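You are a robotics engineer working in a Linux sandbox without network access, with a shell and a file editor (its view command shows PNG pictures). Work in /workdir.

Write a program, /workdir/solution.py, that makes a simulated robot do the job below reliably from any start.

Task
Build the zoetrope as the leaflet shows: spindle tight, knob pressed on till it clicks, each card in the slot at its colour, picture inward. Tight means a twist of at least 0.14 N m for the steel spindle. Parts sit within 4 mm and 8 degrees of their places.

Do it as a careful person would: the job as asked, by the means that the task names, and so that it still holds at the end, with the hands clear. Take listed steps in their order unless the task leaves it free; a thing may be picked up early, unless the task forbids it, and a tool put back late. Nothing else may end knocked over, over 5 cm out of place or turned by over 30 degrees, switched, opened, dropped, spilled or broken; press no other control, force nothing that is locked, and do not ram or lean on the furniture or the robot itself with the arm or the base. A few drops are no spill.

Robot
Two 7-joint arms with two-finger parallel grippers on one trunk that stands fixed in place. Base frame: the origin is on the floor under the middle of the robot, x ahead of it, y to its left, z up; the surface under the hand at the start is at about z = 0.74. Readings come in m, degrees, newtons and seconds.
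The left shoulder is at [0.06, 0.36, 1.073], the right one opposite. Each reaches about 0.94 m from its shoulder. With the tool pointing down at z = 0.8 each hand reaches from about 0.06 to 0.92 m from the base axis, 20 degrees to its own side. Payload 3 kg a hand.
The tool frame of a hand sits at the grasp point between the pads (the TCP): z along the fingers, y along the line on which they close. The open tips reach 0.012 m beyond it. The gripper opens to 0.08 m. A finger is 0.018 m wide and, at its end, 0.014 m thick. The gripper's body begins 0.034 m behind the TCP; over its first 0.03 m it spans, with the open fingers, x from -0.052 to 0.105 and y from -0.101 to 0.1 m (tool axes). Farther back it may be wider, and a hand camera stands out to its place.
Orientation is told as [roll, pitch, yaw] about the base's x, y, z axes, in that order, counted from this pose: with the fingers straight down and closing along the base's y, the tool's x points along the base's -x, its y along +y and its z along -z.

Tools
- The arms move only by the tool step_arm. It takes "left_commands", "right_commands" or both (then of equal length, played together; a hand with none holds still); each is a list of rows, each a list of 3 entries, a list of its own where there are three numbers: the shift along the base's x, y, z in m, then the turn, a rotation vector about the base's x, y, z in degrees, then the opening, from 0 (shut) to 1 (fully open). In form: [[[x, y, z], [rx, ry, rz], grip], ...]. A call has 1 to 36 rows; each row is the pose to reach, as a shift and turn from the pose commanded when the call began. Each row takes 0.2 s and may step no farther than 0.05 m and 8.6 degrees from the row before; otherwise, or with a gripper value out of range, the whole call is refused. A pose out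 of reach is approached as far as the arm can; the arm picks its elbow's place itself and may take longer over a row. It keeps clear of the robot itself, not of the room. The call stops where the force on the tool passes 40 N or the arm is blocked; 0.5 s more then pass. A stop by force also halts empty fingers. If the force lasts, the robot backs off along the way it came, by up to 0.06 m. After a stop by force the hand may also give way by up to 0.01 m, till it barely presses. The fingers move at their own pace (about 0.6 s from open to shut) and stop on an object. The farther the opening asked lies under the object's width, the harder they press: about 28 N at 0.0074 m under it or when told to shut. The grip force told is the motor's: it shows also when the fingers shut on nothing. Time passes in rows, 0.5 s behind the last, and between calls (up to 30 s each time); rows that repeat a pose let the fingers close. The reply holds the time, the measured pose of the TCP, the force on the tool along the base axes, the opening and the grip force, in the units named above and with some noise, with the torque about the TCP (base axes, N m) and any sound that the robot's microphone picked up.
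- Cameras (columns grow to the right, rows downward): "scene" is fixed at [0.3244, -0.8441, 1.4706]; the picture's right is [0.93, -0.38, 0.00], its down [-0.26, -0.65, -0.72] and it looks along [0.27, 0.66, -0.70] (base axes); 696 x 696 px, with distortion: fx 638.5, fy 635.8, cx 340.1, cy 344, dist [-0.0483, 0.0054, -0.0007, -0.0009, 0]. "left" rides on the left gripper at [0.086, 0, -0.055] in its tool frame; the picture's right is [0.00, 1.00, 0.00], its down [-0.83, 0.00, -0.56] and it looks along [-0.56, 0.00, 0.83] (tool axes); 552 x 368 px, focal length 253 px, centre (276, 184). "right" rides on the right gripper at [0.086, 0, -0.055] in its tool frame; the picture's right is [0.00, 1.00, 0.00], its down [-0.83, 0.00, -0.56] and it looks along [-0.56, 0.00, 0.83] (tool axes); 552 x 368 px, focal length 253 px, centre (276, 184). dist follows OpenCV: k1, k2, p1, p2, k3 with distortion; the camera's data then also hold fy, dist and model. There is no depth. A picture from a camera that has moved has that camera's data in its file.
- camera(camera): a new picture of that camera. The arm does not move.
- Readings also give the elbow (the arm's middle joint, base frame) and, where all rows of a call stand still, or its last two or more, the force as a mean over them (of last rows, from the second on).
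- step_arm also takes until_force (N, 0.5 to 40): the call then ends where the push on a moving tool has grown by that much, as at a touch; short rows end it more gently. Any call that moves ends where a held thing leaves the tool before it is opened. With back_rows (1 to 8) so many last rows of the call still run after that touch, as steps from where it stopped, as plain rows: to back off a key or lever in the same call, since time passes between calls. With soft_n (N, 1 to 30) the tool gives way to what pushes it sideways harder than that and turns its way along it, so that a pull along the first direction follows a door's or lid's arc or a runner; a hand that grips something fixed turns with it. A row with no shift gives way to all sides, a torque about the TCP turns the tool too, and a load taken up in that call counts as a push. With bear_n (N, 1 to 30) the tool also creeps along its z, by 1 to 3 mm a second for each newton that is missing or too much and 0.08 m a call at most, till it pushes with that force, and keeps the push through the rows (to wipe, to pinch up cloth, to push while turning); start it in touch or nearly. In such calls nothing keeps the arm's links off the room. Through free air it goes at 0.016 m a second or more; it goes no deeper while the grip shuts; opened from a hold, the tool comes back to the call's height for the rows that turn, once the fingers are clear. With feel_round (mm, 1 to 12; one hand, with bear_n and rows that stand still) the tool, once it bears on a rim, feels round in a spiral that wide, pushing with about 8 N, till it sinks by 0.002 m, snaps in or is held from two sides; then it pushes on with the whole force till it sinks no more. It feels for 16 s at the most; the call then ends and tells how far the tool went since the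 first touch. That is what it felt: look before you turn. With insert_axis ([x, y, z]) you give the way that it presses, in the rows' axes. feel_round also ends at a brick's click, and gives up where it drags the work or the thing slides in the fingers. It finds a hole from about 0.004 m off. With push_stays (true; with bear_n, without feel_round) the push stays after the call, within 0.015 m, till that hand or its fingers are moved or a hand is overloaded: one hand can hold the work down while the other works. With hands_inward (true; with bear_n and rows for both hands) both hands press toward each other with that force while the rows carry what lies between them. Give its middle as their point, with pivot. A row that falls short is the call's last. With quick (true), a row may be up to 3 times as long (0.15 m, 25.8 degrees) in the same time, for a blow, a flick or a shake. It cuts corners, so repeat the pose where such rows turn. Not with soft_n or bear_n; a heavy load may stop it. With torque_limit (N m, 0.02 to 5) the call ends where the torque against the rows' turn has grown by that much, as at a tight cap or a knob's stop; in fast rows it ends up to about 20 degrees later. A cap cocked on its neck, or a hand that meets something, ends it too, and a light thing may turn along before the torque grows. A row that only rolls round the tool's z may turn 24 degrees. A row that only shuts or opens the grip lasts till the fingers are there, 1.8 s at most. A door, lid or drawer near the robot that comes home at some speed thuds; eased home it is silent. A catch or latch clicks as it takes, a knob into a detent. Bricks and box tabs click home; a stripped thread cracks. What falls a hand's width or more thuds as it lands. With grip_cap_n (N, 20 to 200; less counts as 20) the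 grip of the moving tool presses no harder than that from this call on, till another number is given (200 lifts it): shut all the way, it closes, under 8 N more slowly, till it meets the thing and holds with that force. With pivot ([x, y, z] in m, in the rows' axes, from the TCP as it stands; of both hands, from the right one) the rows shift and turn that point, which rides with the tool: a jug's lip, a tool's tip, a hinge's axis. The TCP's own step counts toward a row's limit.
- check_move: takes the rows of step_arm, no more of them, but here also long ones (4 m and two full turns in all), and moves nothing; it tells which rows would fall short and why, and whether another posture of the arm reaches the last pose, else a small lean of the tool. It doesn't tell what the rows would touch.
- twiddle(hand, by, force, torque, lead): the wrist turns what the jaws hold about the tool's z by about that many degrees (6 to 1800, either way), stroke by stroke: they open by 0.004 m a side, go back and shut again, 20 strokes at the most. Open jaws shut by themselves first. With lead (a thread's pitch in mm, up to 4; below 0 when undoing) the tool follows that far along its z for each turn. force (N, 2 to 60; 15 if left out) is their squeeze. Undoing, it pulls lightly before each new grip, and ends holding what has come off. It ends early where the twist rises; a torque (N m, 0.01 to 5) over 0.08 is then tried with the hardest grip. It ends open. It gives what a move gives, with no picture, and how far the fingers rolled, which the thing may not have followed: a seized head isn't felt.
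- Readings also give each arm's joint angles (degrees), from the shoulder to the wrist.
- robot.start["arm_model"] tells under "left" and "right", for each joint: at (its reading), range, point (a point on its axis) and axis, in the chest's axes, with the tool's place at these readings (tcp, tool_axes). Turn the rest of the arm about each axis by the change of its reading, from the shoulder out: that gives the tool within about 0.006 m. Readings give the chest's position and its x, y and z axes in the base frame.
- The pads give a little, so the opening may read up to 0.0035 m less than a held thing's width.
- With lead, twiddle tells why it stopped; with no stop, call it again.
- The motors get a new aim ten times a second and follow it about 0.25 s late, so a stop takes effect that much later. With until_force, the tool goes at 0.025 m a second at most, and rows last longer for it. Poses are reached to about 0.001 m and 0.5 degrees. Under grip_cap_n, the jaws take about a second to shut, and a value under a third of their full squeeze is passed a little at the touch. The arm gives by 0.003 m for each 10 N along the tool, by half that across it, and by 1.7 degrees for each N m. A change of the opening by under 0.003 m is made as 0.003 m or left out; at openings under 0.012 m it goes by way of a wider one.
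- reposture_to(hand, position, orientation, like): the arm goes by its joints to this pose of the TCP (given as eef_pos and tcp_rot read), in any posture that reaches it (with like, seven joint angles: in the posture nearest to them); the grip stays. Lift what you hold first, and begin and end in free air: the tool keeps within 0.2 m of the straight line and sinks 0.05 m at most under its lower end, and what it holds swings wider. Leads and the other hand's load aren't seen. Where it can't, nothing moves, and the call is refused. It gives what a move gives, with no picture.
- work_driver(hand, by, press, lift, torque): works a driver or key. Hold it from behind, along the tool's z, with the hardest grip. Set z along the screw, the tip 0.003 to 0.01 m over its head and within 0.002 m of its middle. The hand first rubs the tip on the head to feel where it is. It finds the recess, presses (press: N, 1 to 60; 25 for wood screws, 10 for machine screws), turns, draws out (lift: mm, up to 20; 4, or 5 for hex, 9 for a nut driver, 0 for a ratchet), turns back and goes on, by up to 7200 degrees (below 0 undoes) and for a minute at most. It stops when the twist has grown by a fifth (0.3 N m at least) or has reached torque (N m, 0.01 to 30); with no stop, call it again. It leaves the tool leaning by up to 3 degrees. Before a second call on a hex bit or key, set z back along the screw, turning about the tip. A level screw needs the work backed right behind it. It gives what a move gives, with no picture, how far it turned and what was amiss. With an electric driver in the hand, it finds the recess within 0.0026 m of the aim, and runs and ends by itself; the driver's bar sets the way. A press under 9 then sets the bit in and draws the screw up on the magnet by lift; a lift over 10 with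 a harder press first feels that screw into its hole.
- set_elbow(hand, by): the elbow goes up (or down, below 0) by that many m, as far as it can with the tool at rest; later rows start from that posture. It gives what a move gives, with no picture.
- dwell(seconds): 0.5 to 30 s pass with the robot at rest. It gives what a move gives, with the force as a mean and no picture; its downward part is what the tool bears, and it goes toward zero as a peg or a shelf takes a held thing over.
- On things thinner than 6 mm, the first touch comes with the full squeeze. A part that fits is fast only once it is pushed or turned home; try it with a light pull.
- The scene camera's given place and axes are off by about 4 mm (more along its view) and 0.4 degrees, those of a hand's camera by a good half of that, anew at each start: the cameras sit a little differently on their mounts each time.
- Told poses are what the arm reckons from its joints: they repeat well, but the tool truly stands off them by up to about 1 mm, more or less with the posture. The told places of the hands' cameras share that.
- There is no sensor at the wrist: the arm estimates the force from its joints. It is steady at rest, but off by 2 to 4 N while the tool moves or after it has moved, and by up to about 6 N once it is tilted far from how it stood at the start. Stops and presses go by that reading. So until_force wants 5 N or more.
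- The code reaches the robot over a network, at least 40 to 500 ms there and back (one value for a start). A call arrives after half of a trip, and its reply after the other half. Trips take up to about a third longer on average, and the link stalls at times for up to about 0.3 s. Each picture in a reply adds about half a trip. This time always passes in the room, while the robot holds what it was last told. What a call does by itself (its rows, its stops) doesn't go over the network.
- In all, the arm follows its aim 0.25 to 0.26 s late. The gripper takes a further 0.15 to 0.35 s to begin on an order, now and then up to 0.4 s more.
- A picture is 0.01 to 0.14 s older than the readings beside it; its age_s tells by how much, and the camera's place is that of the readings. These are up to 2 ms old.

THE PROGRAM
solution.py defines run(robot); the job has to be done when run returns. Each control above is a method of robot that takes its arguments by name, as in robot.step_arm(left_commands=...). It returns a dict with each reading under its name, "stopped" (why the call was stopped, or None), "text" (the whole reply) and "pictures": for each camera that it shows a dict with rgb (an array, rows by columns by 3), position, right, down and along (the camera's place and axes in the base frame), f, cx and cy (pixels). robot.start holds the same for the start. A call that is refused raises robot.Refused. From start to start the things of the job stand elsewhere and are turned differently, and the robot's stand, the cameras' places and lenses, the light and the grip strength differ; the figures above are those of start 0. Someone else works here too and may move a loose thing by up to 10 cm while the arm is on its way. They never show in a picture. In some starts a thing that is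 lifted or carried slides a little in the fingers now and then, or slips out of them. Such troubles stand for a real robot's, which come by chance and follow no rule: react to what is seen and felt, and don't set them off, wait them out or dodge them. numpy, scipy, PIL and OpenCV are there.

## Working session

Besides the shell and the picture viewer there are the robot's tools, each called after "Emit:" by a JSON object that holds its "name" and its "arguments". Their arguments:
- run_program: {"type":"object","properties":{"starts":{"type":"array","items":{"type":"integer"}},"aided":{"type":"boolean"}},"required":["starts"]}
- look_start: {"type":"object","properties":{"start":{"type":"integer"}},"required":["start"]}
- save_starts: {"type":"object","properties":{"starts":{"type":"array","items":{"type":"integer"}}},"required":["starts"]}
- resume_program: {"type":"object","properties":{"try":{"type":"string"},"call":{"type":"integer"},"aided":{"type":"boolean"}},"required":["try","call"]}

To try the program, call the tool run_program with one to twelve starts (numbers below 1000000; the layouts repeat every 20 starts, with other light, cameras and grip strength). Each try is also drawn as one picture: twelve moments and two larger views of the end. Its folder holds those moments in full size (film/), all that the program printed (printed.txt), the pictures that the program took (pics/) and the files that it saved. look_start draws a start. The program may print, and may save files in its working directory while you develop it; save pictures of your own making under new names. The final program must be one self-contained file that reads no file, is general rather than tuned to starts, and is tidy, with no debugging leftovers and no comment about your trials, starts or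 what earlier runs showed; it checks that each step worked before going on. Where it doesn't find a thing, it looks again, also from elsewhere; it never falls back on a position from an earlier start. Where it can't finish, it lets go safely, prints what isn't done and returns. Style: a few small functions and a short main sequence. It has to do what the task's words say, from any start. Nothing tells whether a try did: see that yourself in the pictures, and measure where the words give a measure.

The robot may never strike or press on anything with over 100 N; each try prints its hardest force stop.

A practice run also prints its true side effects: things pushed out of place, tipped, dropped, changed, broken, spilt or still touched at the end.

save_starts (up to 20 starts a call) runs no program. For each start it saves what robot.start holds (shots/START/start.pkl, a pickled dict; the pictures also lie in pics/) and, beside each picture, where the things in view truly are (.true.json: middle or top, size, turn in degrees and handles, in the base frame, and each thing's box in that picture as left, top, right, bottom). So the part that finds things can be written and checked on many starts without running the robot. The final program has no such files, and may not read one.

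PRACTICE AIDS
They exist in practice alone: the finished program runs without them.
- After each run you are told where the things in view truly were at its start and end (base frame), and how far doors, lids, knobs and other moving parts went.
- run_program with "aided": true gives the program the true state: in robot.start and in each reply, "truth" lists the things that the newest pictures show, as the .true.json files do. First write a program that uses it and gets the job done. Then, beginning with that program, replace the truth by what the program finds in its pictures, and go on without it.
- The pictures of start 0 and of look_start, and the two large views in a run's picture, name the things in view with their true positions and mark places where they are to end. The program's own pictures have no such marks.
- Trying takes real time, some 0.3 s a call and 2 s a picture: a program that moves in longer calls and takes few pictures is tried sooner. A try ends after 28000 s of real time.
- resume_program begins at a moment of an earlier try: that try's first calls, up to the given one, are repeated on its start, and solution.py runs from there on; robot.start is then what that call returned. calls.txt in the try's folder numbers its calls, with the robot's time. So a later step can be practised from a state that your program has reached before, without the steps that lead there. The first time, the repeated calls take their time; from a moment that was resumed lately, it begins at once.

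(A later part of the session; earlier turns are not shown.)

Emit:
{"name": "run_program", "arguments": {"starts": [0,2,3,5,6,7,9,10,11,12,13,14], "aided": true}}

```text
start 0: the program ran to its end; ended at 788 s after 425 calls; force stops 0; side effects: none; picture: runs/025_start0/film.png
truly, at the start (base frame, m): zoetrope foot middle [0.605, -0.019, 0.757], turned -18.0 degrees; brass bearing ring middle [0.508, -0.55, 0.745], turned 93.0 degrees; red zoetrope card middle [0.552, 0.372, 0.788], turned -90.0 degrees; orange zoetrope card middle [0.617, 0.228, 0.788], turned -90.0 degrees; yellow zoetrope card middle [0.749, 0.3, 0.788], turned -90.0 degrees; green zoetrope card middle [0.618, 0.372, 0.788], turned -90.0 degrees; teal zoetrope card middle [0.683, 0.228, 0.788], turned -90.0 degrees; blue zoetrope card middle [0.551, 0.3, 0.788], turned -90.0 degrees; purple zoetrope card middle [0.684, 0.372, 0.788], turned -90.0 degrees; pink zoetrope card middle [0.749, 0.228, 0.788], turned -90.0 degrees; brown zoetrope card middle [0.617, 0.3, 0.788], turned -90.0 degrees; grey zoetrope card middle [0.75, 0.372, 0.788], turned -90.0 degrees; white zoetrope card middle [0.551, 0.228, 0.788], turned -90.0 degrees; black zoetrope card middle [0.683, 0.3, 0.788], turned -90.0 degrees; slotted zoetrope dish middle [0.7, -0.391, 0.773], turned -143.0 degrees; steel spindle middle [0.523, -0.341, 0.786], turned -81.0 degrees
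truly, at the end (base frame, m): zoetrope foot middle [0.606, -0.017, 0.757], turned -20.0 degrees; red zoetrope card middle [0.68, -0.044, 0.845], turned -110.0 degrees; orange zoetrope card middle [0.659, -0.08, 0.845], turned -140.0 degrees; yellow zoetrope card middle [0.621, -0.098, 0.845], turned -170.0 degrees; green zoetrope card middle [0.581, -0.089, 0.845], turned 160.0 degrees; teal zoetrope card middle [0.544, -0.071, 0.845], turned 130.0 degrees; blue zoetrope card middle [0.525, -0.033, 0.845], turned 100.0 degrees; purple zoetrope card middle [0.528, 0.01, 0.845], turned 70.0 degrees; pink zoetrope card middle [0.557, 0.04, 0.845], turned 40.0 degrees; brown zoetrope card middle [0.591, 0.063, 0.845], turned 10.0 degrees; grey zoetrope card middle [0.633, 0.06, 0.845], turned -20.0 degrees; white zoetrope card middle [0.668, 0.036, 0.845], turned -50.0 degrees; black zoetrope card middle [0.686, -0.002, 0.845], turned -80.0 degrees; slotted zoetrope dish middle [0.606, -0.017, 0.813], turned -110.0 degrees; spindle knob middle [0.606, -0.017, 0.838], turned 20.0 degrees; zoetrope parts board middle [0.644, -0.393, 0.749], turned -81.0 degrees
purple: the card does not go in
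The zoetrope is built.

start 2: the program ran to its end; ended at 1092 s after 498 calls; force stops 0; side effects: none; picture: runs/025_start2/film.png
truly, at the start (base frame, m): zoetrope foot middle [0.578, 0.03, 0.757], turned 92.0 degrees; brass bearing ring middle [0.501, -0.237, 0.763], turned 30.0 degrees; red zoetrope card middle [0.537, 0.466, 0.788], turned -99.0 degrees; orange zoetrope card middle [0.58, 0.314, 0.788], turned -99.0 degrees; yellow zoetrope card middle [0.722, 0.364, 0.788], turned -99.0 degrees; green zoetrope card middle [0.603, 0.456, 0.788], turned -99.0 degrees; teal zoetrope card middle [0.646, 0.303, 0.788], turned -99.0 degrees; blue zoetrope card middle [0.526, 0.395, 0.788], turned -99.0 degrees; purple zoetrope card middle [0.668, 0.446, 0.788], turned -99.0 degrees; pink zoetrope card middle [0.711, 0.293, 0.788], turned -99.0 degrees; brown zoetrope card middle [0.592, 0.385, 0.788], turned -99.0 degrees; grey zoetrope card middle [0.733, 0.436, 0.788], turned -99.0 degrees; white zoetrope card middle [0.515, 0.324, 0.788], turned -99.0 degrees; black zoetrope card middle [0.657, 0.375, 0.788], turned -99.0 degrees; slotted zoetrope dish middle [0.687, -0.39, 0.773], turned -18.0 degrees; steel spindle middle [0.546, -0.167, 0.758], turned 98.0 degrees
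truly, at the end (base frame, m): zoetrope foot middle [0.579, 0.029, 0.757], turned 90.0 degrees; red zoetrope card middle [0.555, 0.101, 0.845], turned 19.0 degrees; orange zoetrope card middle [0.595, 0.11, 0.845], turned -11.0 degrees; yellow zoetrope card middle [0.633, 0.091, 0.845], turned -41.0 degrees; green zoetrope card middle [0.657, 0.056, 0.845], turned -71.0 degrees; teal zoetrope card middle [0.653, 0.015, 0.845], turned -101.0 degrees; blue zoetrope card middle [0.64, -0.025, 0.845], turned -131.0 degrees; purple zoetrope card middle [0.605, -0.049, 0.845], turned -161.0 degrees; pink zoetrope card middle [0.564, -0.045, 0.845], turned 169.0 degrees; brown zoetrope card middle [0.524, -0.032, 0.845], turned 139.0 degrees; grey zoetrope card middle [0.501, 0.003, 0.845], turned 109.0 degrees; white zoetrope card middle [0.502, 0.044, 0.845], turned 79.0 degrees; black zoetrope card middle [0.517, 0.083, 0.845], turned 49.0 degrees; slotted zoetrope dish middle [0.579, 0.029, 0.813], turned 19.0 degrees; spindle knob middle [0.579, 0.029, 0.838], turned 94.0 degrees; zoetrope parts board middle [0.606, -0.318, 0.749], turned -100.0 degrees
red: the card does not go in
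red: the card does not go in
green: the card does not go in
green: the card does not go in
blue: the card does not go in
The zoetrope is built.

start 3: the program ran to its end; ended at 806 s after 453 calls; force stops 0; side effects: none; picture: runs/025_start3/film.png
truly, at the start (base frame, m): zoetrope foot middle [0.658, -0.058, 0.757], turned -113.0 degrees; brass bearing ring middle [0.527, -0.386, 0.763], turned -100.0 degrees; red zoetrope card middle [0.567, 0.307, 0.788], turned -83.0 degrees; orange zoetrope card middle [0.649, 0.172, 0.788], turned -83.0 degrees; yellow zoetrope card middle [0.772, 0.259, 0.788], turned -83.0 degrees; green zoetrope card middle [0.632, 0.315, 0.788], turned -83.0 degrees; teal zoetrope card middle [0.715, 0.179, 0.788], turned -83.0 degrees; blue zoetrope card middle [0.575, 0.235, 0.788], turned -83.0 degrees; purple zoetrope card middle [0.698, 0.322, 0.788], turned -83.0 degrees; pink zoetrope card middle [0.78, 0.187, 0.788], turned -83.0 degrees; brown zoetrope card middle [0.641, 0.243, 0.788], turned -83.0 degrees; grey zoetrope card middle [0.763, 0.33, 0.788], turned -83.0 degrees; white zoetrope card middle [0.584, 0.164, 0.788], turned -83.0 degrees; black zoetrope card middle [0.706, 0.251, 0.788], turned -83.0 degrees; slotted zoetrope dish middle [0.702, -0.289, 0.773], turned 72.0 degrees; steel spindle middle [0.53, -0.264, 0.761], turned 99.0 degrees
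truly, at the end (base frame, m): zoetrope foot middle [0.622, -0.02, 0.757], turned -114.0 degrees; red zoetrope card middle [0.547, -0.041, 0.845], turned 105.0 degrees; orange zoetrope card middle [0.543, 0.001, 0.845], turned 75.0 degrees; yellow zoetrope card middle [0.564, 0.038, 0.845], turned 45.0 degrees; green zoetrope card middle [0.601, 0.059, 0.845], turned 15.0 degrees; teal zoetrope card middle [0.644, 0.059, 0.845], turned -15.0 degrees; blue zoetrope card middle [0.68, 0.038, 0.845], turned -45.0 degrees; purple zoetrope card middle [0.702, 0.001, 0.845], turned -75.0 degrees; pink zoetrope card middle [0.696, -0.039, 0.845], turned -105.0 degrees; brown zoetrope card middle [0.681, -0.078, 0.845], turned -135.0 degrees; grey zoetrope card middle [0.645, -0.099, 0.845], turned -165.0 degrees; white zoetrope card middle [0.602, -0.1, 0.845], turned 165.0 degrees; black zoetrope card middle [0.565, -0.079, 0.845], turned 135.0 degrees; slotted zoetrope dish middle [0.623, -0.02, 0.813], turned 105.0 degrees; spindle knob middle [0.622, -0.02, 0.838], turned -27.0 degrees; zoetrope parts board middle [0.671, -0.39, 0.749], turned -89.0 degrees
orange: the card does not go in
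white: the card does not go in
The zoetrope is built.

start 5: the program ran to its end; ended at 837 s after 483 calls; force stops 0; side effects: none; picture: runs/025_start5/film.png
truly, at the start (base frame, m): zoetrope foot middle [0.668, -0.032, 0.757], turned -171.0 degrees; brass bearing ring middle [0.702, -0.328, 0.763], turned 107.0 degrees; red zoetrope card middle [0.523, 0.33, 0.788], turned -94.0 degrees; orange zoetrope card middle [0.58, 0.182, 0.788], turned -94.0 degrees; yellow zoetrope card middle [0.716, 0.246, 0.788], turned -94.0 degrees; green zoetrope card middle [0.589, 0.326, 0.788], turned -94.0 degrees; teal zoetrope card middle [0.646, 0.178, 0.788], turned -94.0 degrees; blue zoetrope card middle [0.519, 0.258, 0.788], turned -94.0 degrees; purple zoetrope card middle [0.655, 0.322, 0.788], turned -94.0 degrees; pink zoetrope card middle [0.712, 0.174, 0.788], turned -94.0 degrees; brown zoetrope card middle [0.585, 0.254, 0.788], turned -94.0 degrees; grey zoetrope card middle [0.721, 0.318, 0.788], turned -94.0 degrees; white zoetrope card middle [0.514, 0.186, 0.788], turned -94.0 degrees; black zoetrope card middle [0.651, 0.25, 0.788], turned -94.0 degrees; slotted zoetrope dish middle [0.626, -0.459, 0.773], turned -110.0 degrees; steel spindle middle [0.55, -0.288, 0.786], turned -119.0 degrees
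truly, at the end (base frame, m): zoetrope foot middle [0.634, -0.008, 0.757], turned -171.0 degrees; red zoetrope card middle [0.711, 0.007, 0.845], turned -79.0 degrees; orange zoetrope card middle [0.711, -0.035, 0.845], turned -109.0 degrees; yellow zoetrope card middle [0.687, -0.07, 0.845], turned -139.0 degrees; green zoetrope card middle [0.649, -0.089, 0.845], turned -169.0 degrees; teal zoetrope card middle [0.607, -0.086, 0.845], turned 161.0 degrees; blue zoetrope card middle [0.576, -0.057, 0.845], turned 131.0 degrees; purple zoetrope card middle [0.559, -0.022, 0.845], turned 101.0 degrees; pink zoetrope card middle [0.562, 0.017, 0.845], turned 71.0 degrees; brown zoetrope card middle [0.618, 0.073, 0.845], turned 11.0 degrees; white zoetrope card middle [0.661, 0.069, 0.845], turned -19.0 degrees; black zoetrope card middle [0.694, 0.045, 0.845], turned -49.0 degrees; slotted zoetrope dish middle [0.633, -0.008, 0.813], turned -79.0 degrees; spindle knob middle [0.634, -0.008, 0.838], turned -176.0 degrees; zoetrope parts board middle [0.613, -0.404, 0.749], turned -119.0 degrees; zoetrope card board middle [0.625, 0.242, 0.749], turned -93.0 degrees
brown: the work was out of sight
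brown: the work was out of sight
brown: the work was out of sight
brown: the work was out of sight
brown: the work was out of sight
Not done: brown

start 6: the program ran to its end; ended at 840 s after 506 calls; force stops 1, the hardest at 40 N; side effects: none; picture: runs/025_start6/film.png
truly, at the start (base frame, m): zoetrope foot middle [0.686, -0.082, 0.757], turned -35.0 degrees; brass bearing ring middle [0.697, -0.372, 0.763], turned 33.0 degrees; red zoetrope card middle [0.519, 0.317, 0.788], turned -81.0 degrees; orange zoetrope card middle [0.606, 0.185, 0.788], turned -81.0 degrees; yellow zoetrope card middle [0.725, 0.276, 0.788], turned -81.0 degrees; green zoetrope card middle [0.584, 0.327, 0.788], turned -81.0 degrees; teal zoetrope card middle [0.671, 0.195, 0.788], turned -81.0 degrees; blue zoetrope card middle [0.53, 0.246, 0.788], turned -81.0 degrees; purple zoetrope card middle [0.649, 0.337, 0.788], turned -81.0 degrees; pink zoetrope card middle [0.736, 0.205, 0.788], turned -81.0 degrees; brown zoetrope card middle [0.595, 0.256, 0.788], turned -81.0 degrees; grey zoetrope card middle [0.715, 0.347, 0.788], turned -81.0 degrees; white zoetrope card middle [0.54, 0.175, 0.788], turned -81.0 degrees; black zoetrope card middle [0.66, 0.266, 0.788], turned -81.0 degrees; slotted zoetrope dish middle [0.649, -0.499, 0.773], turned 67.0 degrees; steel spindle middle [0.488, -0.338, 0.786], turned -106.0 degrees
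truly, at the end (base frame, m): zoetrope foot middle [0.62, -0.02, 0.757], turned -36.0 degrees; red zoetrope card middle [0.545, -0.031, 0.845], turned 98.0 degrees; orange zoetrope card middle [0.55, 0.009, 0.845], turned 68.0 degrees; yellow zoetrope card middle [0.574, 0.04, 0.845], turned 38.0 degrees; green zoetrope card middle [0.61, 0.061, 0.845], turned 8.0 degrees; teal zoetrope card middle [0.649, 0.05, 0.845], turned -22.0 degrees; blue zoetrope card middle [0.683, 0.029, 0.845], turned -52.0 degrees; purple zoetrope card middle [0.695, -0.01, 0.845], turned -82.0 degrees; pink zoetrope card middle [0.691, -0.048, 0.845], turned -112.0 degrees; brown zoetrope card middle [0.67, -0.085, 0.845], turned -142.0 degrees; grey zoetrope card middle [0.63, -0.095, 0.845], turned -172.0 degrees; white zoetrope card middle [0.591, -0.093, 0.845], turned 158.0 degrees; black zoetrope card middle [0.559, -0.067, 0.845], turned 128.0 degrees; slotted zoetrope dish middle [0.62, -0.02, 0.813], turned 98.0 degrees; spindle knob middle [0.62, -0.02, 0.838], turned -107.0 degrees; zoetrope parts board middle [0.577, -0.436, 0.749], turned -106.0 degrees
knob: the right arm stopped in row 9 (right hand): the force on the tool passed its limit at 40 N (the readings are from after the stop); the commanded pose is now the measured one
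knob: it found no way there; nothing moved
knob: it found no way there; nothing moved
yellow: the work was out of sight
yellow: the work was out of sight
green: the work was out of sight
The zoetrope is built.

start 7: the program ran to its end; ended at 1186 s after 646 calls; force stops 0; side effects: none; picture: runs/025_start7/film.png
truly, at the start (base frame, m): zoetrope foot middle [0.619, -0.112, 0.757], turned -87.0 degrees; brass bearing ring middle [0.52, -0.357, 0.763], turned -127.0 degrees; red zoetrope card middle [0.511, 0.317, 0.788], turned -93.0 degrees; orange zoetrope card middle [0.569, 0.17, 0.788], turned -93.0 degrees; yellow zoetrope card middle [0.705, 0.235, 0.788], turned -93.0 degrees; green zoetrope card middle [0.577, 0.313, 0.788], turned -93.0 degrees; teal zoetrope card middle [0.635, 0.166, 0.788], turned -93.0 degrees; blue zoetrope card middle [0.507, 0.245, 0.788], turned -93.0 degrees; purple zoetrope card middle [0.642, 0.31, 0.788], turned -93.0 degrees; pink zoetrope card middle [0.701, 0.163, 0.788], turned -93.0 degrees; brown zoetrope card middle [0.573, 0.242, 0.788], turned -93.0 degrees; grey zoetrope card middle [0.708, 0.307, 0.788], turned -93.0 degrees; white zoetrope card middle [0.503, 0.173, 0.788], turned -93.0 degrees; black zoetrope card middle [0.639, 0.238, 0.788], turned -93.0 degrees; slotted zoetrope dish middle [0.721, -0.32, 0.773], turned -89.0 degrees; steel spindle middle [0.51, -0.253, 0.751], turned -28.0 degrees
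truly, at the end (base frame, m): zoetrope foot middle [0.581, -0.074, 0.757], turned -94.0 degrees; brass bearing ring middle [0.581, -0.074, 0.793], turned -99.0 degrees; red zoetrope card middle [0.511, 0.317, 0.788], turned -93.0 degrees; yellow zoetrope card middle [0.705, 0.235, 0.788], turned -93.0 degrees; green zoetrope card middle [0.577, 0.313, 0.788], turned -93.0 degrees; teal zoetrope card middle [0.635, 0.166, 0.788], turned -93.0 degrees; purple zoetrope card middle [0.642, 0.31, 0.788], turned -93.0 degrees; pink zoetrope card middle [0.701, 0.163, 0.788], turned -93.0 degrees; brown zoetrope card middle [0.573, 0.242, 0.788], turned -93.0 degrees; grey zoetrope card middle [0.708, 0.307, 0.788], turned -93.0 degrees; white zoetrope card middle [0.503, 0.173, 0.788], turned -93.0 degrees; black zoetrope card middle [0.639, 0.238, 0.788], turned -93.0 degrees; slotted zoetrope dish middle [0.721, -0.32, 0.773], turned -89.0 degrees; steel spindle middle [0.581, -0.074, 0.802], turned 38.0 degrees; spindle knob middle [0.553, -0.531, 0.767], turned 169.0 degrees; zoetrope card board middle [0.613, 0.239, 0.749], turned -93.0 degrees
tightening: the spindle does not feel tight
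ring: the work has moved
ring: the ring is not to be found
ring: the ring is not to be found
ring: the ring is not to be found
ring: the ring is not to be found
Not done: ring, dish, knob, click, red, orange, yellow, green, teal, blue, purple, pink, brown, grey, white, black

start 9: the program crashed; ended at 168 s after 87 calls; force stops 0; side effects: none; picture: runs/025_start9/film.png
truly, at the start (base frame, m): zoetrope foot middle [0.644, 0.07, 0.757], turned -85.0 degrees; brass bearing ring middle [0.721, -0.144, 0.763], turned 94.0 degrees; red zoetrope card middle [0.51, 0.435, 0.788], turned -81.0 degrees; orange zoetrope card middle [0.596, 0.303, 0.788], turned -81.0 degrees; yellow zoetrope card middle [0.716, 0.394, 0.788], turned -81.0 degrees; green zoetrope card middle [0.575, 0.445, 0.788], turned -81.0 degrees; teal zoetrope card middle [0.662, 0.313, 0.788], turned -81.0 degrees; blue zoetrope card middle [0.52, 0.364, 0.788], turned -81.0 degrees; purple zoetrope card middle [0.64, 0.455, 0.788], turned -81.0 degrees; pink zoetrope card middle [0.727, 0.323, 0.788], turned -81.0 degrees; brown zoetrope card middle [0.586, 0.374, 0.788], turned -81.0 degrees; grey zoetrope card middle [0.705, 0.465, 0.788], turned -81.0 degrees; white zoetrope card middle [0.531, 0.293, 0.788], turned -81.0 degrees; black zoetrope card middle [0.651, 0.384, 0.788], turned -81.0 degrees; slotted zoetrope dish middle [0.654, -0.259, 0.773], turned -89.0 degrees; steel spindle middle [0.521, -0.106, 0.751], turned -32.0 degrees
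truly, at the end (base frame, m): zoetrope foot middle [0.644, 0.07, 0.757], turned -85.0 degrees; brass bearing ring middle [0.721, -0.144, 0.763], turned 94.0 degrees; red zoetrope card middle [0.51, 0.435, 0.788], turned -81.0 degrees; yellow zoetrope card middle [0.716, 0.394, 0.788], turned -81.0 degrees; green zoetrope card middle [0.575, 0.445, 0.788], turned -81.0 degrees; purple zoetrope card middle [0.64, 0.455, 0.788], turned -81.0 degrees; pink zoetrope card middle [0.727, 0.323, 0.788], turned -81.0 degrees; grey zoetrope card middle [0.705, 0.465, 0.788], turned -81.0 degrees; black zoetrope card middle [0.651, 0.384, 0.788], turned -81.0 degrees; slotted zoetrope dish middle [0.654, -0.259, 0.773], turned -89.0 degrees; steel spindle middle [0.598, 0.117, 0.758], turned 174.0 degrees; spindle knob middle [0.509, -0.364, 0.767], turned 144.0 degrees; zoetrope parts board middle [0.624, -0.27, 0.749], turned -89.0 degrees; zoetrope card board middle [0.625, 0.38, 0.749], turned -81.0 degrees; zoetrope leaflet middle [0.928, -0.013, 0.873], turned -89.0 degrees
spindle: row 1 steps farther than a row can; nothing moved
spindle: row 1 steps farther than a row can; nothing moved
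spindle: row 1 steps farther than a row can; nothing moved
spindle: row 1 steps farther than a row can; nothing moved
spindle: row 1 steps farther than a row can; nothing moved
Traceback (most recent call last):
  File "solution.py", line 1356, in run
    try: _run(Dev.robot)
         ~~~~^^^^^^^^^^^
  File "solution.py", line 1241, in run
    arm.park()
    ~~~~~~~~^^
  File "solution.py", line 163, in park
    self.free([*self.pos[:2], max(self.pos[2], 0.99)])
    ~~~~~~~~~^^^^^^^^^^^^^^^^^^^^^^^^^^^^^^^^^^^^^^^^^
  File "solution.py", line 128, in free
    self.move(pos, ang, gap, step, turn, hold=1)
    ~~~~~~~~~^^^^^^^^^^^^^^^^^^^^^^^^^^^^^^^^^^^
  File "solution.py", line 118, in move
    return self.plan(pos, ang, gap, step, turn, hold).play(**options)
           ~~~~~~~~~~~~~~~~~~~~~~~~~~~~~~~~~~~~~~~~~~~~~~~^^^^^^^^^^^
  File "solution.py", line 101, in play
    self.read(self.robot.step_arm(**{self.side + "_commands": rows}, **options))
              ~~~~~~~~~~~~~~~~~~~^^^^^^^^^^^^^^^^^^^^^^^^^^^^^^^^^^^^^^^^^^^^^^
  File "solution.py", line 1257, in g
    r=f(**k); Dev.calls+=1
Refused: row 1 steps farther than a row can; nothing moved

start 10: the program ran to its end; ended at 1668 s after 742 calls; force stops 1, the hardest at 44 N; side effects: none; picture: runs/025_start10/film.png
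truly, at the start (base frame, m): zoetrope foot middle [0.726, 0.037, 0.757], turned 54.0 degrees; brass bearing ring middle [0.487, -0.411, 0.752], turned -90.0 degrees; red zoetrope card middle [0.602, 0.404, 0.788], turned -91.0 degrees; orange zoetrope card middle [0.665, 0.259, 0.788], turned -91.0 degrees; yellow zoetrope card middle [0.798, 0.328, 0.788], turned -91.0 degrees; green zoetrope card middle [0.668, 0.403, 0.788], turned -91.0 degrees; teal zoetrope card middle [0.731, 0.257, 0.788], turned -91.0 degrees; blue zoetrope card middle [0.6, 0.332, 0.788], turned -91.0 degrees; purple zoetrope card middle [0.734, 0.401, 0.788], turned -91.0 degrees; pink zoetrope card middle [0.797, 0.256, 0.788], turned -91.0 degrees; brown zoetrope card middle [0.666, 0.331, 0.788], turned -91.0 degrees; grey zoetrope card middle [0.8, 0.4, 0.788], turned -91.0 degrees; white zoetrope card middle [0.599, 0.26, 0.788], turned -91.0 degrees; black zoetrope card middle [0.732, 0.329, 0.788], turned -91.0 degrees; slotted zoetrope dish middle [0.662, -0.259, 0.773], turned 89.0 degrees; steel spindle middle [0.532, -0.292, 0.786], turned -89.0 degrees
truly, at the end (base frame, m): zoetrope foot middle [0.664, 0.038, 0.757], turned 64.0 degrees; red zoetrope card middle [0.607, -0.013, 0.846], turned 132.0 degrees; orange zoetrope card middle [0.475, 0.095, 0.741], turned -50.0 degrees; yellow zoetrope card middle [0.688, 0.117, 0.843], turned -18.0 degrees; green zoetrope card middle [0.646, 0.204, 0.846], turned 123.0 degrees; teal zoetrope card middle [0.516, 0.281, 0.802], turned 123.0 degrees; blue zoetrope card middle [0.664, 0.296, 0.824], turned 123.0 degrees; purple zoetrope card middle [0.592, 0.168, 0.846], turned 122.0 degrees; pink zoetrope card middle [0.462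, 0.243, 0.802], turned 123.0 degrees; brown zoetrope card middle [0.608, 0.261, 0.824], turned 123.0 degrees; grey zoetrope card middle [0.537, 0.133, 0.846], turned 123.0 degrees; white zoetrope card middle [0.626, 0.354, 0.802], turned 123.0 degrees; black zoetrope card middle [0.553, 0.224, 0.824], turned 123.0 degrees; slotted zoetrope dish middle [0.664, 0.038, 0.813], turned 132.0 degrees; spindle knob middle [0.664, 0.038, 0.838], turned 108.0 degrees; zoetrope card board middle [0.588, 0.225, 0.787], turned 123.0 degrees
yellow: the work was out of sight
yellow: the card does not go in
yellow: the card does not go in
yellow: the work has moved
yellow: the card does not go in
green: the card does not go in
green: the card does not go in
green: the card does not go in
green: the card does not go in
green: the card does not go in
teal: the card does not go in
teal: the card does not go in
teal: the card does not go in
teal: the card does not go in
teal: the card does not go in
purple: the purple card is no longer where it was
purple: the purple card is not to be found
purple: the purple card is not to be found
purple: the purple card is not to be found
purple: the purple card is not to be found
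pink: the pink card is not to be found
pink: the pink card is not to be found
pink: the pink card is no longer where it was
pink: the pink card is not to be found
pink: the pink card is not to be found
brown: the brown card is no longer where it was
brown: the brown card is no longer where it was
brown: the brown card is not to be found
brown: the brown card is no longer where it was
brown: the brown card is no longer where it was
grey: the grey card is no longer where it was
grey: the grey card is no longer where it was
grey: the grey card is not to be found
grey: the grey card is no longer where it was
grey: the grey card is no longer where it was
white: the white card is not to be found
white: the white card is not to be found
white: the left arm stopped in row 23 (left hand): the force on the tool passed its limit at 44 N (the readings are from after the stop); the commanded pose is now the measured one
white: the white card is no longer where it was
white: the white card is not to be found
black: the black card is not to be found
black: the black card is not to be found
black: the black card is not to be found
black: the black card is not to be found
black: the black card is not to be found
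Not done: yellow, green, teal, purple, pink, brown, grey, white, black

start 11: the program ran to its end; ended at 722 s after 433 calls; force stops 0; side effects: none; picture: runs/025_start11/film.png
truly, at the start (base frame, m): zoetrope foot middle [0.681, -0.129, 0.757], turned 122.0 degrees; brass bearing ring middle [0.547, -0.281, 0.763], turned 138.0 degrees; red zoetrope card middle [0.573, 0.318, 0.788], turned -98.0 degrees; orange zoetrope card middle [0.618, 0.167, 0.788], turned -98.0 degrees; yellow zoetrope card middle [0.759, 0.219, 0.788], turned -98.0 degrees; green zoetrope card middle [0.638, 0.309, 0.788], turned -98.0 degrees; teal zoetrope card middle [0.683, 0.157, 0.788], turned -98.0 degrees; blue zoetrope card middle [0.563, 0.247, 0.788], turned -98.0 degrees; purple zoetrope card middle [0.704, 0.3, 0.788], turned -98.0 degrees; pink zoetrope card middle [0.749, 0.148, 0.788], turned -98.0 degrees; brown zoetrope card middle [0.628, 0.238, 0.788], turned -98.0 degrees; grey zoetrope card middle [0.769, 0.291, 0.788], turned -98.0 degrees; white zoetrope card middle [0.553, 0.176, 0.788], turned -98.0 degrees; black zoetrope card middle [0.694, 0.229, 0.788], turned -98.0 degrees; slotted zoetrope dish middle [0.741, -0.453, 0.773], turned -53.0 degrees; steel spindle middle [0.542, -0.326, 0.786], turned -93.0 degrees
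truly, at the end (base frame, m): zoetrope foot middle [0.603, -0.049, 0.757], turned 119.0 degrees; red zoetrope card middle [0.631, 0.021, 0.845], turned -22.0 degrees; orange zoetrope card middle [0.663, -0.003, 0.845], turned -52.0 degrees; yellow zoetrope card middle [0.684, -0.038, 0.845], turned -82.0 degrees; green zoetrope card middle [0.678, -0.081, 0.845], turned -112.0 degrees; teal zoetrope card middle [0.649, -0.109, 0.845], turned -142.0 degrees; blue zoetrope card middle [0.612, -0.124, 0.845], turned -172.0 degrees; purple zoetrope card middle [0.571, -0.125, 0.845], turned 158.0 degrees; pink zoetrope card middle [0.538, -0.099, 0.845], turned 128.0 degrees; brown zoetrope card middle [0.527, -0.059, 0.845], turned 98.0 degrees; grey zoetrope card middle [0.527, -0.018, 0.845], turned 68.0 degrees; white zoetrope card middle [0.554, 0.013, 0.845], turned 38.0 degrees; black zoetrope card middle [0.592, 0.028, 0.845], turned 8.0 degrees; slotted zoetrope dish middle [0.603, -0.049, 0.813], turned -22.0 degrees; spindle knob middle [0.603, -0.049, 0.838], turned -140.0 degrees; zoetrope parts board middle [0.65, -0.402, 0.749], turned -93.0 degrees
The zoetrope is built.

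start 12: the program ran to its end; ended at 851 s after 420 calls; force stops 0; side effects: none; picture: runs/025_start12/film.png
truly, at the start (base frame, m): zoetrope foot middle [0.567, 0.014, 0.757], turned 155.0 degrees; brass bearing ring middle [0.438, -0.396, 0.763], turned -16.0 degrees; red zoetrope card middle [0.508, 0.367, 0.788], turned -91.0 degrees; orange zoetrope card middle [0.571, 0.221, 0.788], turned -91.0 degrees; yellow zoetrope card middle [0.705, 0.29, 0.788], turned -91.0 degrees; green zoetrope card middle [0.574, 0.365, 0.788], turned -91.0 degrees; teal zoetrope card middle [0.637, 0.22, 0.788], turned -91.0 degrees; blue zoetrope card middle [0.507, 0.295, 0.788], turned -91.0 degrees; purple zoetrope card middle [0.64, 0.364, 0.788], turned -91.0 degrees; pink zoetrope card middle [0.703, 0.218, 0.788], turned -91.0 degrees; brown zoetrope card middle [0.573, 0.293, 0.788], turned -91.0 degrees; grey zoetrope card middle [0.706, 0.362, 0.788], turned -91.0 degrees; white zoetrope card middle [0.505, 0.223, 0.788], turned -91.0 degrees; black zoetrope card middle [0.639, 0.292, 0.788], turned -91.0 degrees; slotted zoetrope dish middle [0.697, -0.282, 0.773], turned -6.0 degrees; steel spindle middle [0.525, -0.237, 0.786], turned -107.0 degrees
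truly, at the end (base frame, m): zoetrope foot middle [0.568, 0.015, 0.757], turned 155.0 degrees; red zoetrope card middle [0.531, 0.084, 0.845], turned 29.0 degrees; orange zoetrope card middle [0.57, 0.09, 0.845], turned -1.0 degrees; yellow zoetrope card middle [0.611, 0.085, 0.845], turned -31.0 degrees; green zoetrope card middle [0.635, 0.051, 0.845], turned -61.0 degrees; teal zoetrope card middle [0.651, 0.013, 0.845], turned -91.0 degrees; blue zoetrope card middle [0.636, -0.027, 0.845], turned -121.0 degrees; purple zoetrope card middle [0.608, -0.058, 0.845], turned -151.0 degrees; pink zoetrope card middle [0.567, -0.061, 0.845], turned 179.0 degrees; brown zoetrope card middle [0.526, -0.056, 0.845], turned 149.0 degrees; grey zoetrope card middle [0.496, -0.025, 0.845], turned 119.0 degrees; white zoetrope card middle [0.49, 0.016, 0.845], turned 89.0 degrees; black zoetrope card middle [0.498, 0.057, 0.845], turned 59.0 degrees; slotted zoetrope dish middle [0.568, 0.014, 0.813], turned 29.0 degrees; spindle knob middle [0.568, 0.015, 0.838], turned -59.0 degrees; zoetrope parts board middle [0.612, -0.336, 0.749], turned -107.0 degrees
black: the card does not go in
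The zoetrope is built.

start 13: the program ran to its end; ended at 837 s after 455 calls; force stops 0; side effects: none; picture: runs/025_start13/film.png
truly, at the start (base frame, m): zoetrope foot middle [0.596, 0.009, 0.757], turned 24.0 degrees; brass bearing ring middle [0.752, -0.396, 0.763], turned -40.0 degrees; red zoetrope card middle [0.511, 0.369, 0.788], turned -94.0 degrees; orange zoetrope card middle [0.568, 0.221, 0.788], turned -94.0 degrees; yellow zoetrope card middle [0.704, 0.284, 0.788], turned -94.0 degrees; green zoetrope card middle [0.577, 0.364, 0.788], turned -94.0 degrees; teal zoetrope card middle [0.634, 0.216, 0.788], turned -94.0 degrees; blue zoetrope card middle [0.507, 0.297, 0.788], turned -94.0 degrees; purple zoetrope card middle [0.643, 0.36, 0.788], turned -94.0 degrees; pink zoetrope card middle [0.7, 0.212, 0.788], turned -94.0 degrees; brown zoetrope card middle [0.573, 0.293, 0.788], turned -94.0 degrees; grey zoetrope card middle [0.709, 0.356, 0.788], turned -94.0 degrees; white zoetrope card middle [0.502, 0.225, 0.788], turned -94.0 degrees; black zoetrope card middle [0.638, 0.288, 0.788], turned -94.0 degrees; slotted zoetrope dish middle [0.662, -0.281, 0.773], turned 165.0 degrees; steel spindle middle [0.532, -0.286, 0.786], turned -106.0 degrees
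truly, at the end (base frame, m): zoetrope foot middle [0.597, 0.009, 0.757], turned 23.0 degrees; red zoetrope card middle [0.627, -0.067, 0.845], turned -158.0 degrees; orange zoetrope card middle [0.585, -0.072, 0.845], turned 172.0 degrees; yellow zoetrope card middle [0.55, -0.051, 0.845], turned 142.0 degrees; green zoetrope card middle [0.52, -0.021, 0.845], turned 112.0 degrees; teal zoetrope card middle [0.522, 0.019, 0.845], turned 82.0 degrees; blue zoetrope card middle [0.532, 0.059, 0.845], turned 52.0 degrees; purple zoetrope card middle [0.566, 0.085, 0.845], turned 22.0 degrees; pink zoetrope card middle [0.608, 0.09, 0.845], turned -8.0 degrees; brown zoetrope card middle [0.648, 0.074, 0.845], turned -38.0 degrees; grey zoetrope card middle [0.673, 0.04, 0.845], turned -68.0 degrees; white zoetrope card middle [0.672, -0.001, 0.845], turned -98.0 degrees; black zoetrope card middle [0.657, -0.039, 0.845], turned -128.0 degrees; slotted zoetrope dish middle [0.597, 0.009, 0.813], turned -158.0 degrees; spindle knob middle [0.597, 0.009, 0.838], turned 48.0 degrees; zoetrope parts board middle [0.621, -0.385, 0.749], turned -106.0 degrees
grey: the grey card does not stand in its slot
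grey: the grey card is not to be found
grey: the grey card is no longer where it was
grey: the grey card is not to be found
grey: the grey card is no longer where it was
Not done: grey

start 14: the program ran to its end; ended at 1011 s after 603 calls; force stops 0; side effects: none; picture: runs/025_start14/film.png
truly, at the start (base frame, m): zoetrope foot middle [0.593, -0.072, 0.757], turned -38.0 degrees; brass bearing ring middle [0.556, -0.321, 0.752], turned -14.0 degrees; red zoetrope card middle [0.535, 0.269, 0.788], turned -98.0 degrees; orange zoetrope card middle [0.581, 0.118, 0.788], turned -98.0 degrees; yellow zoetrope card middle [0.722, 0.171, 0.788], turned -98.0 degrees; green zoetrope card middle [0.601, 0.26, 0.788], turned -98.0 degrees; teal zoetrope card middle [0.647, 0.109, 0.788], turned -98.0 degrees; blue zoetrope card middle [0.526, 0.198, 0.788], turned -98.0 degrees; purple zoetrope card middle [0.666, 0.251, 0.788], turned -98.0 degrees; pink zoetrope card middle [0.712, 0.1, 0.788], turned -98.0 degrees; brown zoetrope card middle [0.591, 0.189, 0.788], turned -98.0 degrees; grey zoetrope card middle [0.731, 0.243, 0.788], turned -98.0 degrees; white zoetrope card middle [0.516, 0.126, 0.788], turned -98.0 degrees; black zoetrope card middle [0.656, 0.18, 0.788], turned -98.0 degrees; slotted zoetrope dish middle [0.703, -0.531, 0.773], turned 21.0 degrees; steel spindle middle [0.535, -0.378, 0.786], turned -105.0 degrees
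truly, at the end (base frame, m): zoetrope foot middle [0.595, -0.073, 0.757], turned -41.0 degrees; orange zoetrope card middle [0.569, -0.001, 0.845], turned 20.0 degrees; yellow zoetrope card middle [0.609, 0.002, 0.845], turned -10.0 degrees; green zoetrope card middle [0.667, -0.047, 0.845], turned -70.0 degrees; blue zoetrope card middle [0.673, -0.087, 0.845], turned -100.0 degrees; purple zoetrope card middle [0.623, -0.15, 0.845], turned -160.0 degrees; pink zoetrope card middle [0.711, 0.1, 0.788], turned -98.0 degrees; brown zoetrope card middle [0.581, -0.154, 0.845], turned 170.0 degrees; grey zoetrope card middle [0.542, -0.136, 0.845], turned 140.0 degrees; white zoetrope card middle [0.522, -0.099, 0.845], turned 110.0 degrees; black zoetrope card middle [0.517, -0.059, 0.845], turned 80.0 degrees; slotted zoetrope dish middle [0.595, -0.073, 0.813], turned 50.0 degrees; spindle knob middle [0.595, -0.073, 0.838], turned 33.0 degrees; zoetrope parts board middle [0.626, -0.475, 0.749], turned -105.0 degrees; zoetrope card board middle [0.631, 0.184, 0.749], turned -98.0 degrees
ring: the ring is no longer where it was
ring: the ring is no longer where it was
ring: the ring is no longer where it was
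red: the red card shows its back
red: the red card shows its back
red: the red card shows its back
red: the red card shows its back
red: the red card shows its back
green: the work was out of sight
green: the work was out of sight
green: the work was out of sight
green: the card does not go in
green: the work was out of sight
teal: the card does not go in
purple: the work was out of sight
purple: the work was out of sight
purple: the work was out of sight
purple: the work was out of sight
purple: the work was out of sight
black: the card does not go in
Not done: red, green, purple
```

```bash
cd /workdir; for s in 0 2 3 5 6 7 9 10 11 12 13 14; do echo "== $s"; grep "SLIDE\|thud\|lower failed\|STOP.*40 N\|REACH" runs/025_start$s/log.txt | cut -c1-200 | head -14; done
```

```text
== 0
      SLIDE 72 steel sp [0.8 1.9 0.2] tilt 0 z 0.8244 stroke start_spindle
      SLIDE 73 steel sp [ 0.3 -2.4 -0.6] tilt 0 z 0.8238 stroke start_spindle
      SLIDE 186 brass be [-1.4  1.3  7.6] tilt 0 z 0.8091 jaws release
      SLIDE 250 red zoet [-0.5 -1.6 -3. ] tilt 2 z 0.8785 jaws release
      SLIDE 264 orange z [ 0.6 -0.7 -2.1] tilt 2 z 0.8794 jaws release
      SLIDE 278 yellow z [ 1.5 -1.6 -3.1] tilt 2 z 0.8782 jaws release
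      SLIDE 292 green zo [-0.6 -2.  -2. ] tilt 3 z 0.8793 jaws release
      SLIDE 306 teal zoe [-0.8  2.1 -2.8] tilt 5 z 0.8783 jaws release
      SLIDE 321 blue zoe [-0.7 -1.  -2.1] tilt 2 z 0.8796 jaws release
   lower failed card [0.5333 0.0086 0.8971] s0.00 err[1.2 1.6 0.1] tilt0 [0.5329 0.0096 0.885 ] [ 2.7 -1.3 -1.1] [ 38.3  21.1  -1.7 118.5   0.9  40.5 -74.8]
      SLIDE 377 brown zo [ 0.1 -1.9 -2. ] tilt 3 z 0.879 jaws release
      SLIDE 391 grey zoe [ 0.3 -1.3 -3. ] tilt 2 z 0.8777 jaws release
      SLIDE 405 white zo [-0.  -0.9 -2.1] tilt 2 z 0.8797 jaws release
      SLIDE 419 black zo [ 1.1  3.9 -2.5] tilt 5 z 0.8787 jaws release
== 2
      SLIDE 204 brass be [-0.8 -0.7  7.2] tilt 0 z 0.8088 jaws release
   lower failed card [0.5533 0.1038 0.8949] s0.00 err[-0.7 -0.3 -0.1] tilt0 [0.5535 0.104  0.885 ] [-0.6  1.3 -0.6] [ 30.8  16.7  -3.2 126.4   1.   36.7  45.7]
   lower failed card [0.5548 0.1037 0.894 ] s0.00 err[ 1.8  0.8 -2. ] tilt3 [0.5546 0.1041 0.885 ] [0.1 0.5 1.6] [ 29.3  17.3  -2.1 124.5   3.4  40.1  42.6]
      SLIDE 295 red zoet [-1.6 -1.4 -1. ] tilt 2 z 0.879 jaws release
      SLIDE 309 orange z [-0.5 -1.9 -2.1] tilt 2 z 0.8797 jaws release
      SLIDE 323 yellow z [ 0.4 -0.5 -2.9] tilt 3 z 0.878 jaws release
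   lower failed card [0.6533 0.0485 0.8971] s0.00 err[-0.8  1.4  0.1] tilt0 [0.653  0.0496 0.885 ] [-0.1  1.2  1.4] [ 22.2  33.2   6.3  98.8  -4.8  48.4 -42.9]
   lower failed card [0.6532 0.0507 0.895 ] s0.00 err[-0.  -1.3 -1. ] tilt2 [0.6529 0.0505 0.885 ] [-0.2 -0.6  1.4] [ 21.4  33.7   7.4  97.6  -7.6  51.  -40.9]
   lower failed card [ 0.6358 -0.0251  0.8966] s0.00 err[ 0.6  0.8 -0.4] tilt0 [ 0.6351 -0.0239  0.885 ] [0.3 0.5 1.4] [ 20.5  37.9  15.9  92.2 -12.3  51.7 -91.2]
      SLIDE 418 purple z [ 1.1  3.6 -0.9] tilt 4 z 0.8798 jaws release
      SLIDE 432 pink zoe [ 2.1 -1.6 -3.1] tilt 3 z 0.8786 jaws release
      SLIDE 447 brown zo [-0.9  3.4 -2. ] tilt 5 z 0.8788 jaws release
      SLIDE 461 grey zoe [-0.4  1.1 -3.2] tilt 2 z 0.8787 jaws release
      SLIDE 476 white zo [ 0.3 -3.  -2.2] tilt 5 z 0.8792 jaws release
== 3
      SLIDE 202 brass be [-0.1 -0.1  7.1] tilt 0 z 0.809 jaws release
      SLIDE 265 red zoet [ 0.1 -2.  -2.5] tilt 2 z 0.8782 jaws release
   lower failed card [0.5474 0.0025 0.8939] s0.00 err[ 0.2  0.5 -0.1] tilt0 [0.5476 0.003  0.885 ] [-0.2 -0.7  0.6] [ 13.3  25.5  23.7 115.  -14.4  42.2 118.9]
      SLIDE 292 orange z [-0.4  2.2 -3.6] tilt 2 z 0.8783 jaws release
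      SLIDE 306 yellow z [ 0.1  3.1 -1.6] tilt 3 z 0.8792 jaws release
      SLIDE 320 green zo [ 0.2 -1.2 -2.8] tilt 2 z 0.8787 jaws release
      SLIDE 334 teal zoe [ 0.8  2.8 -1. ] tilt 5 z 0.879 jaws release
      SLIDE 348 blue zoe [ 0.1  4.2 -2.1] tilt 5 z 0.8792 jaws release
      SLIDE 362 purple z [ 0.5  2.6 -2.1] tilt 4 z 0.8788 jaws release
      SLIDE 390 brown zo [ 0.8 -0.7 -2.1] tilt 1 z 0.8791 jaws release
      SLIDE 404 grey zoe [-0.4 -2.2 -2.8] tilt 2 z 0.8789 jaws release
   lower failed card [ 0.6018 -0.096   0.8944] s0.00 err[-0.2 -0.1 -0.6] tilt0 [ 0.6013 -0.0957  0.885 ] [0.2 1.2 0.6] [   1.2   55.    53.1   84.9  -46.7   64.  -132.2]
      SLIDE 447 black zo [ 0.8  3.7 -2. ] tilt 4 z 0.8796 jaws release
== 5
      SLIDE 185 brass be [-0.1  0.2  7.9] tilt 0 z 0.8092 jaws release
      SLIDE 250 red zoet [ 0.1  3.1 -3.1] tilt 3 z 0.8782 jaws release
      SLIDE 264 orange z [-0.4  2.4 -2.1] tilt 5 z 0.8791 jaws release
      SLIDE 278 yellow z [-0.1  2.1 -1.5] tilt 1 z 0.8794 jaws release
      SLIDE 292 green zo [ 0.1 -0.7 -2.1] tilt 2 z 0.8791 jaws release
      SLIDE 320 blue zoe [ 1.5 -1.5 -3.3] tilt 2 z 0.8779 jaws release
      SLIDE 335 purple z [-0.6  1.9 -2.2] tilt 2 z 0.879 jaws release
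      SLIDE 350 pink zoe [-1.5  2.8 -2.9] tilt 4 z 0.8785 jaws release
      SLIDE 449 brown zo [-1.1 -1.2 -3.4] tilt 1 z 0.8777 jaws release
      SLIDE 463 white zo [ 0.9 -0.2 -2.1] tilt 1 z 0.8788 jaws release
      SLIDE 477 black zo [ 0.   1.2 -2.1] tilt 3 z 0.8799 jaws release
== 6
      SLIDE 187 brass be [-0.6  0.8  8.1] tilt 0 z 0.8091 jaws release
      STOP 221 stopped in row 9 (right hand): the force on the tool passed its limit at 40 N (the readings are from after the stop); the commanded pose is now the measured one
      SLIDE 293 red zoet [-0.3  1.2 -2.4] tilt 0 z 0.8787 jaws release
      SLIDE 307 orange z [-0.  -3.3 -2. ] tilt 5 z 0.8791 jaws release
      SLIDE 355 yellow z [ 0.3 -2.2 18.1] tilt 5 z 0.8999 jaws release
      SLIDE 367 green zo [ 0.5 -0.5  4.3] tilt 0 z 0.9897 use find_base
      SLIDE 374 green zo [-0.6 -0.3  2.3] tilt 0 z 1.0001 free go
      SLIDE 386 green zo [ 0.6  4.1 -2.8] tilt 5 z 0.8843 jaws release
      SLIDE 400 teal zoe [ 0.4 -0.7 -2.6] tilt 3 z 0.8784 jaws release
      SLIDE 409 blue zoe [-0.2  1.   4.4] tilt 1 z 0.9164 free go
      SLIDE 414 blue zoe [-0.1 -1.4 -1.6] tilt 3 z 0.8837 jaws release
      SLIDE 428 purple z [ 0.4 -2.2 -3.1] tilt 5 z 0.8788 jaws release
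      SLIDE 442 pink zoe [ 0.1 -2.1 -2. ] tilt 3 z 0.8796 jaws release
      SLIDE 470 grey zoe [ 0.2 -0.9 -2. ] tilt 2 z 0.8793 jaws release
== 7
      SLIDE 299 brass be [ 0.8 -1.4  6.6] tilt 0 z 0.8088 jaws release
== 9
      text 81 ['heard: thud'] thud
      SLIDE 81 steel sp [ -7.6  41.6 257.7] tilt 82 z 1.027 fetch start_spindle
== 10
      SLIDE 184 brass be [-6.5 -0.4  2.1] tilt 0 z 0.7587 jaws release
      SLIDE 206 brass be [-0.  -0.1  8.1] tilt 0 z 0.8095 jaws release
      SLIDE 287 orange z [-0.3 -2.4 -2. ] tilt 2 z 0.88 jaws release
      SLIDE 296 yellow z [-0.6  2.6 -0. ] tilt 1 z 0.9833 free go
   lower failed card [0.5908 0.0724 0.9169] s0.00 err[ 1.   0.9 -3.1] tilt2 [0.5906 0.0729 0.885 ] [ 0.3  0.5 15.3] [  4.6  22.7  24.6 115.1 -11.3  44.3 -87.9]
   lower failed card [0.59   0.0704 0.9132] s0.00 err[ 0.9 -0.6 -3.8] tilt1 [0.5901 0.0704 0.885 ] [-0.4  1.5 11.5] [  6.4  23.   23.3 114.8 -13.6  44.8 -82.3]
   lower failed card [0.5907 0.0634 0.8999] s0.00 err[  0.7   0.3 -22.1] tilt0 [0.5904 0.0632 0.885 ] [-0.4 -0.4  3.3] [  7.6  23.1  22.9 113.7 -13.4  45.8 -70.7]
   lower failed card [0.6145 0.0977 0.8974] s0.00 err[  0.5   0.6 -21.6] tilt0 [0.6135 0.0973 0.885 ] [0.9 0.6 3. ] [   3.7   24.    22.9  112.8  -13.9   45.4 -104.4]
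   lower failed card [0.6133 0.0973 0.8974] s0.00 err[  0.3   0.3 -21.6] tilt0 [0.6132 0.0972 0.885 ] [-0.9  1.2  4. ] [   3.8   23.9   23.   113.1  -14.5   45.3 -104.1]
   lower failed card [0.6139 0.0973 0.897 ] s0.00 err[ -0.1   0.2 -22. ] tilt0 [0.6133 0.0976 0.885 ] [0.1 0.9 2.9] [   3.6   23.9   23.1  113.   -13.9   45.2 -104.4]
   lower failed card [0.6138 0.0976 0.8973] s0.00 err[ -0.1   0.7 -22.7] tilt0 [0.6136 0.0975 0.885 ] [-0.4  0.7  2.3] [   3.7   23.9   23.   113.   -14.6   45.3 -104. ]
   lower failed card [0.6138 0.0969 0.8978] s0.00 err[  0.8  -0.1 -21.2] tilt0 [0.6135 0.0974 0.885 ] [-1.  -0.1  2.1] [   3.6   24.    23.1  112.9  -14.    45.4 -104.4]
   lower failed card [0.6502 0.115  0.899 ] s0.00 err[  0.1  -0.1 -22. ] tilt0 [0.6503 0.1154 0.885 ] [-0.7  0.6  2.5] [  -0.8   28.1   25.5  107.   -16.7   47.4 -136.1]
   lower failed card [0.65   0.1149 0.8993] s0.00 err[ -0.   -0.3 -21.7] tilt0 [0.6499 0.1154 0.885 ] [-1.8  0.8  2.3] [  -1.    28.2   25.7  107.1  -16.8   47.3 -136. ]
== 11
      SLIDE 207 brass be [-0.8  0.7  8.1] tilt 0 z 0.8091 jaws release
      SLIDE 271 red zoet [ 0.5 -1.3 -2. ] tilt 2 z 0.8792 jaws release
      SLIDE 285 orange z [-0.4 -2.8 -1. ] tilt 5 z 0.8792 jaws release
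      SLIDE 299 yellow z [-0.3  3.  -1.9] tilt 5 z 0.8794 jaws release
      SLIDE 327 teal zoe [ 1.2 -3.  -1.9] tilt 5 z 0.8787 jaws release
      SLIDE 341 blue zoe [ 1.2 -1.9 -2. ] tilt 4 z 0.8793 jaws release
      SLIDE 355 purple z [ 1.2  0.5 -3.1] tilt 1 z 0.8786 jaws release
      SLIDE 370 pink zoe [-0.7  0.7 -2.3] tilt 1 z 0.8788 jaws release
      SLIDE 384 brown zo [-0.3  2.  -3. ] tilt 2 z 0.878 jaws release
      SLIDE 399 grey zoe [-0.6  1.4 -2. ] tilt 2 z 0.8799 jaws release
      SLIDE 413 white zo [ 0.5 -0.8 -2. ] tilt 2 z 0.8796 jaws release
== 12
      SLIDE 172 brass be [-0.1  0.1  8.1] tilt 0 z 0.8093 jaws release
      SLIDE 237 red zoet [ 0.3  1.3 -2.2] tilt 1 z 0.8793 jaws release
      SLIDE 251 orange z [-0. -3. -2.] tilt 4 z 0.8794 jaws release
      SLIDE 265 yellow z [ 0.1  2.1 -2.2] tilt 3 z 0.8793 jaws release
      SLIDE 279 green zo [-0.3 -2.5 -3.4] tilt 3 z 0.8788 jaws release
      SLIDE 293 teal zoe [-0.1 -2.  -2. ] tilt 3 z 0.8788 jaws release
      SLIDE 307 blue zoe [ 0.3 -3.4 -1.3] tilt 5 z 0.8795 jaws release
      SLIDE 321 purple z [ 0.  -0.2 -2. ] tilt 3 z 0.8798 jaws release
      SLIDE 335 pink zoe [ 1.2 -1.2 -1.2] tilt 4 z 0.8795 jaws release
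      SLIDE 349 brown zo [ 1.  -0.  -2.2] tilt 2 z 0.879 jaws release
      SLIDE 372 grey zoe [-0.6  0.8 -2.2] tilt 2 z 0.879 jaws release
      SLIDE 387 white zo [-1.2  1.  -1.8] tilt 2 z 0.8794 jaws release
   lower failed card [0.502  0.0562 0.8964] s0.00 err[-1.  -1.7 -0.6] tilt0 [0.5017 0.0555 0.885 ] [-0.2  0.6  1.9] [ 14.6  14.9  19.6 130.   -8.7  36.4  99.6]
      SLIDE 414 black zo [-0.1  3.6 -2. ] tilt 5 z 0.8784 jaws release
== 13
      SLIDE 170 brass be [-0.9 -0.6  8. ] tilt 0 z 0.8097 jaws release
      SLIDE 248 red zoet [-0.2  3.2 -1.8] tilt 5 z 0.8792 jaws release
      SLIDE 262 orange z [ 0.3  2.9 -2.4] tilt 3 z 0.8795 jaws release
      SLIDE 291 green zo [-0.9 -3.7 -2.2] tilt 5 z 0.8792 jaws release
      SLIDE 306 teal zoe [-0.8  1.1 -2.1] tilt 2 z 0.8785 jaws release
      SLIDE 320 blue zoe [ 1.1  3.  -2.2] tilt 5 z 0.8796 jaws release
      SLIDE 334 purple z [-0.2  3.2 -1. ] tilt 5 z 0.8796 jaws release
      SLIDE 348 pink zoe [ 0.8 -1.  -2. ] tilt 2 z 0.8792 jaws release
      SLIDE 362 brown zo [ 0.2 -1.5 -2.8] tilt 2 z 0.8788 jaws release
      SLIDE 376 grey zoe [ 0.6  3.6 -2.1] tilt 5 z 0.8793 jaws release
      SLIDE 435 white zo [ 0.7 -2.  -2.2] tilt 3 z 0.879 jaws release
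      SLIDE 449 black zo [-0.5 -2.1 -2.1] tilt 2 z 0.8795 jaws release
== 14
      SLIDE 191 brass be [-13.4   1.5   2.5] tilt 180 z 0.7559 jaws release
      SLIDE 211 brass be [-0.3  0.1  6.5] tilt 180 z 0.8085 jaws release
      SLIDE 291 orange z [-0.3 -2.3 -2.2] tilt 4 z 0.8796 jaws release
      SLIDE 305 yellow z [ 0.6 -2.2 -2.1] tilt 4 z 0.8791 jaws release
   lower failed card [ 0.6472 -0.0151  0.8941] s0.00 err[ 1.3 -1.1 -1.9] tilt3 [ 0.6465 -0.0153  0.885 ] [0.5 0.4 0.8] [ 15.6  40.9  21.2  88.  -17.   57.    1.1]
   lower failed card [ 0.6689 -0.0484  0.8942] s0.00 err[ 1.  -2.4 -1.8] tilt3 [ 0.6689 -0.0483  0.885 ] [0.  1.2 0.7] [ 17.5  48.3  23.5  75.9 -21.6  62.4 -25.9]
      SLIDE 413 green zo [ 0.  -2.2 -0.3] tilt 5 z 0.8805 jaws release
      SLIDE 427 blue zoe [ 0.3 -3.1 -1.9] tilt 5 z 0.8795 jaws release
      SLIDE 540 brown zo [ 0.8 -1.2 -3.1] tilt 1 z 0.8787 jaws release
      SLIDE 554 grey zoe [ 0.2 -1.3 -3.3] tilt 2 z 0.8776 jaws release
      SLIDE 569 white zo [-0.8 -3.7 -2.2] tilt 5 z 0.8789 jaws release
   lower failed card [ 0.5178 -0.0581  0.8946] s0.00 err[ 0.8  1.  -0.4] tilt0 [ 0.5177 -0.0582  0.885 ] [-1.2  0.8 -0.3] [ 21.4  27.6  22.2 111.2 -14.7  44.1 -49.5]
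```

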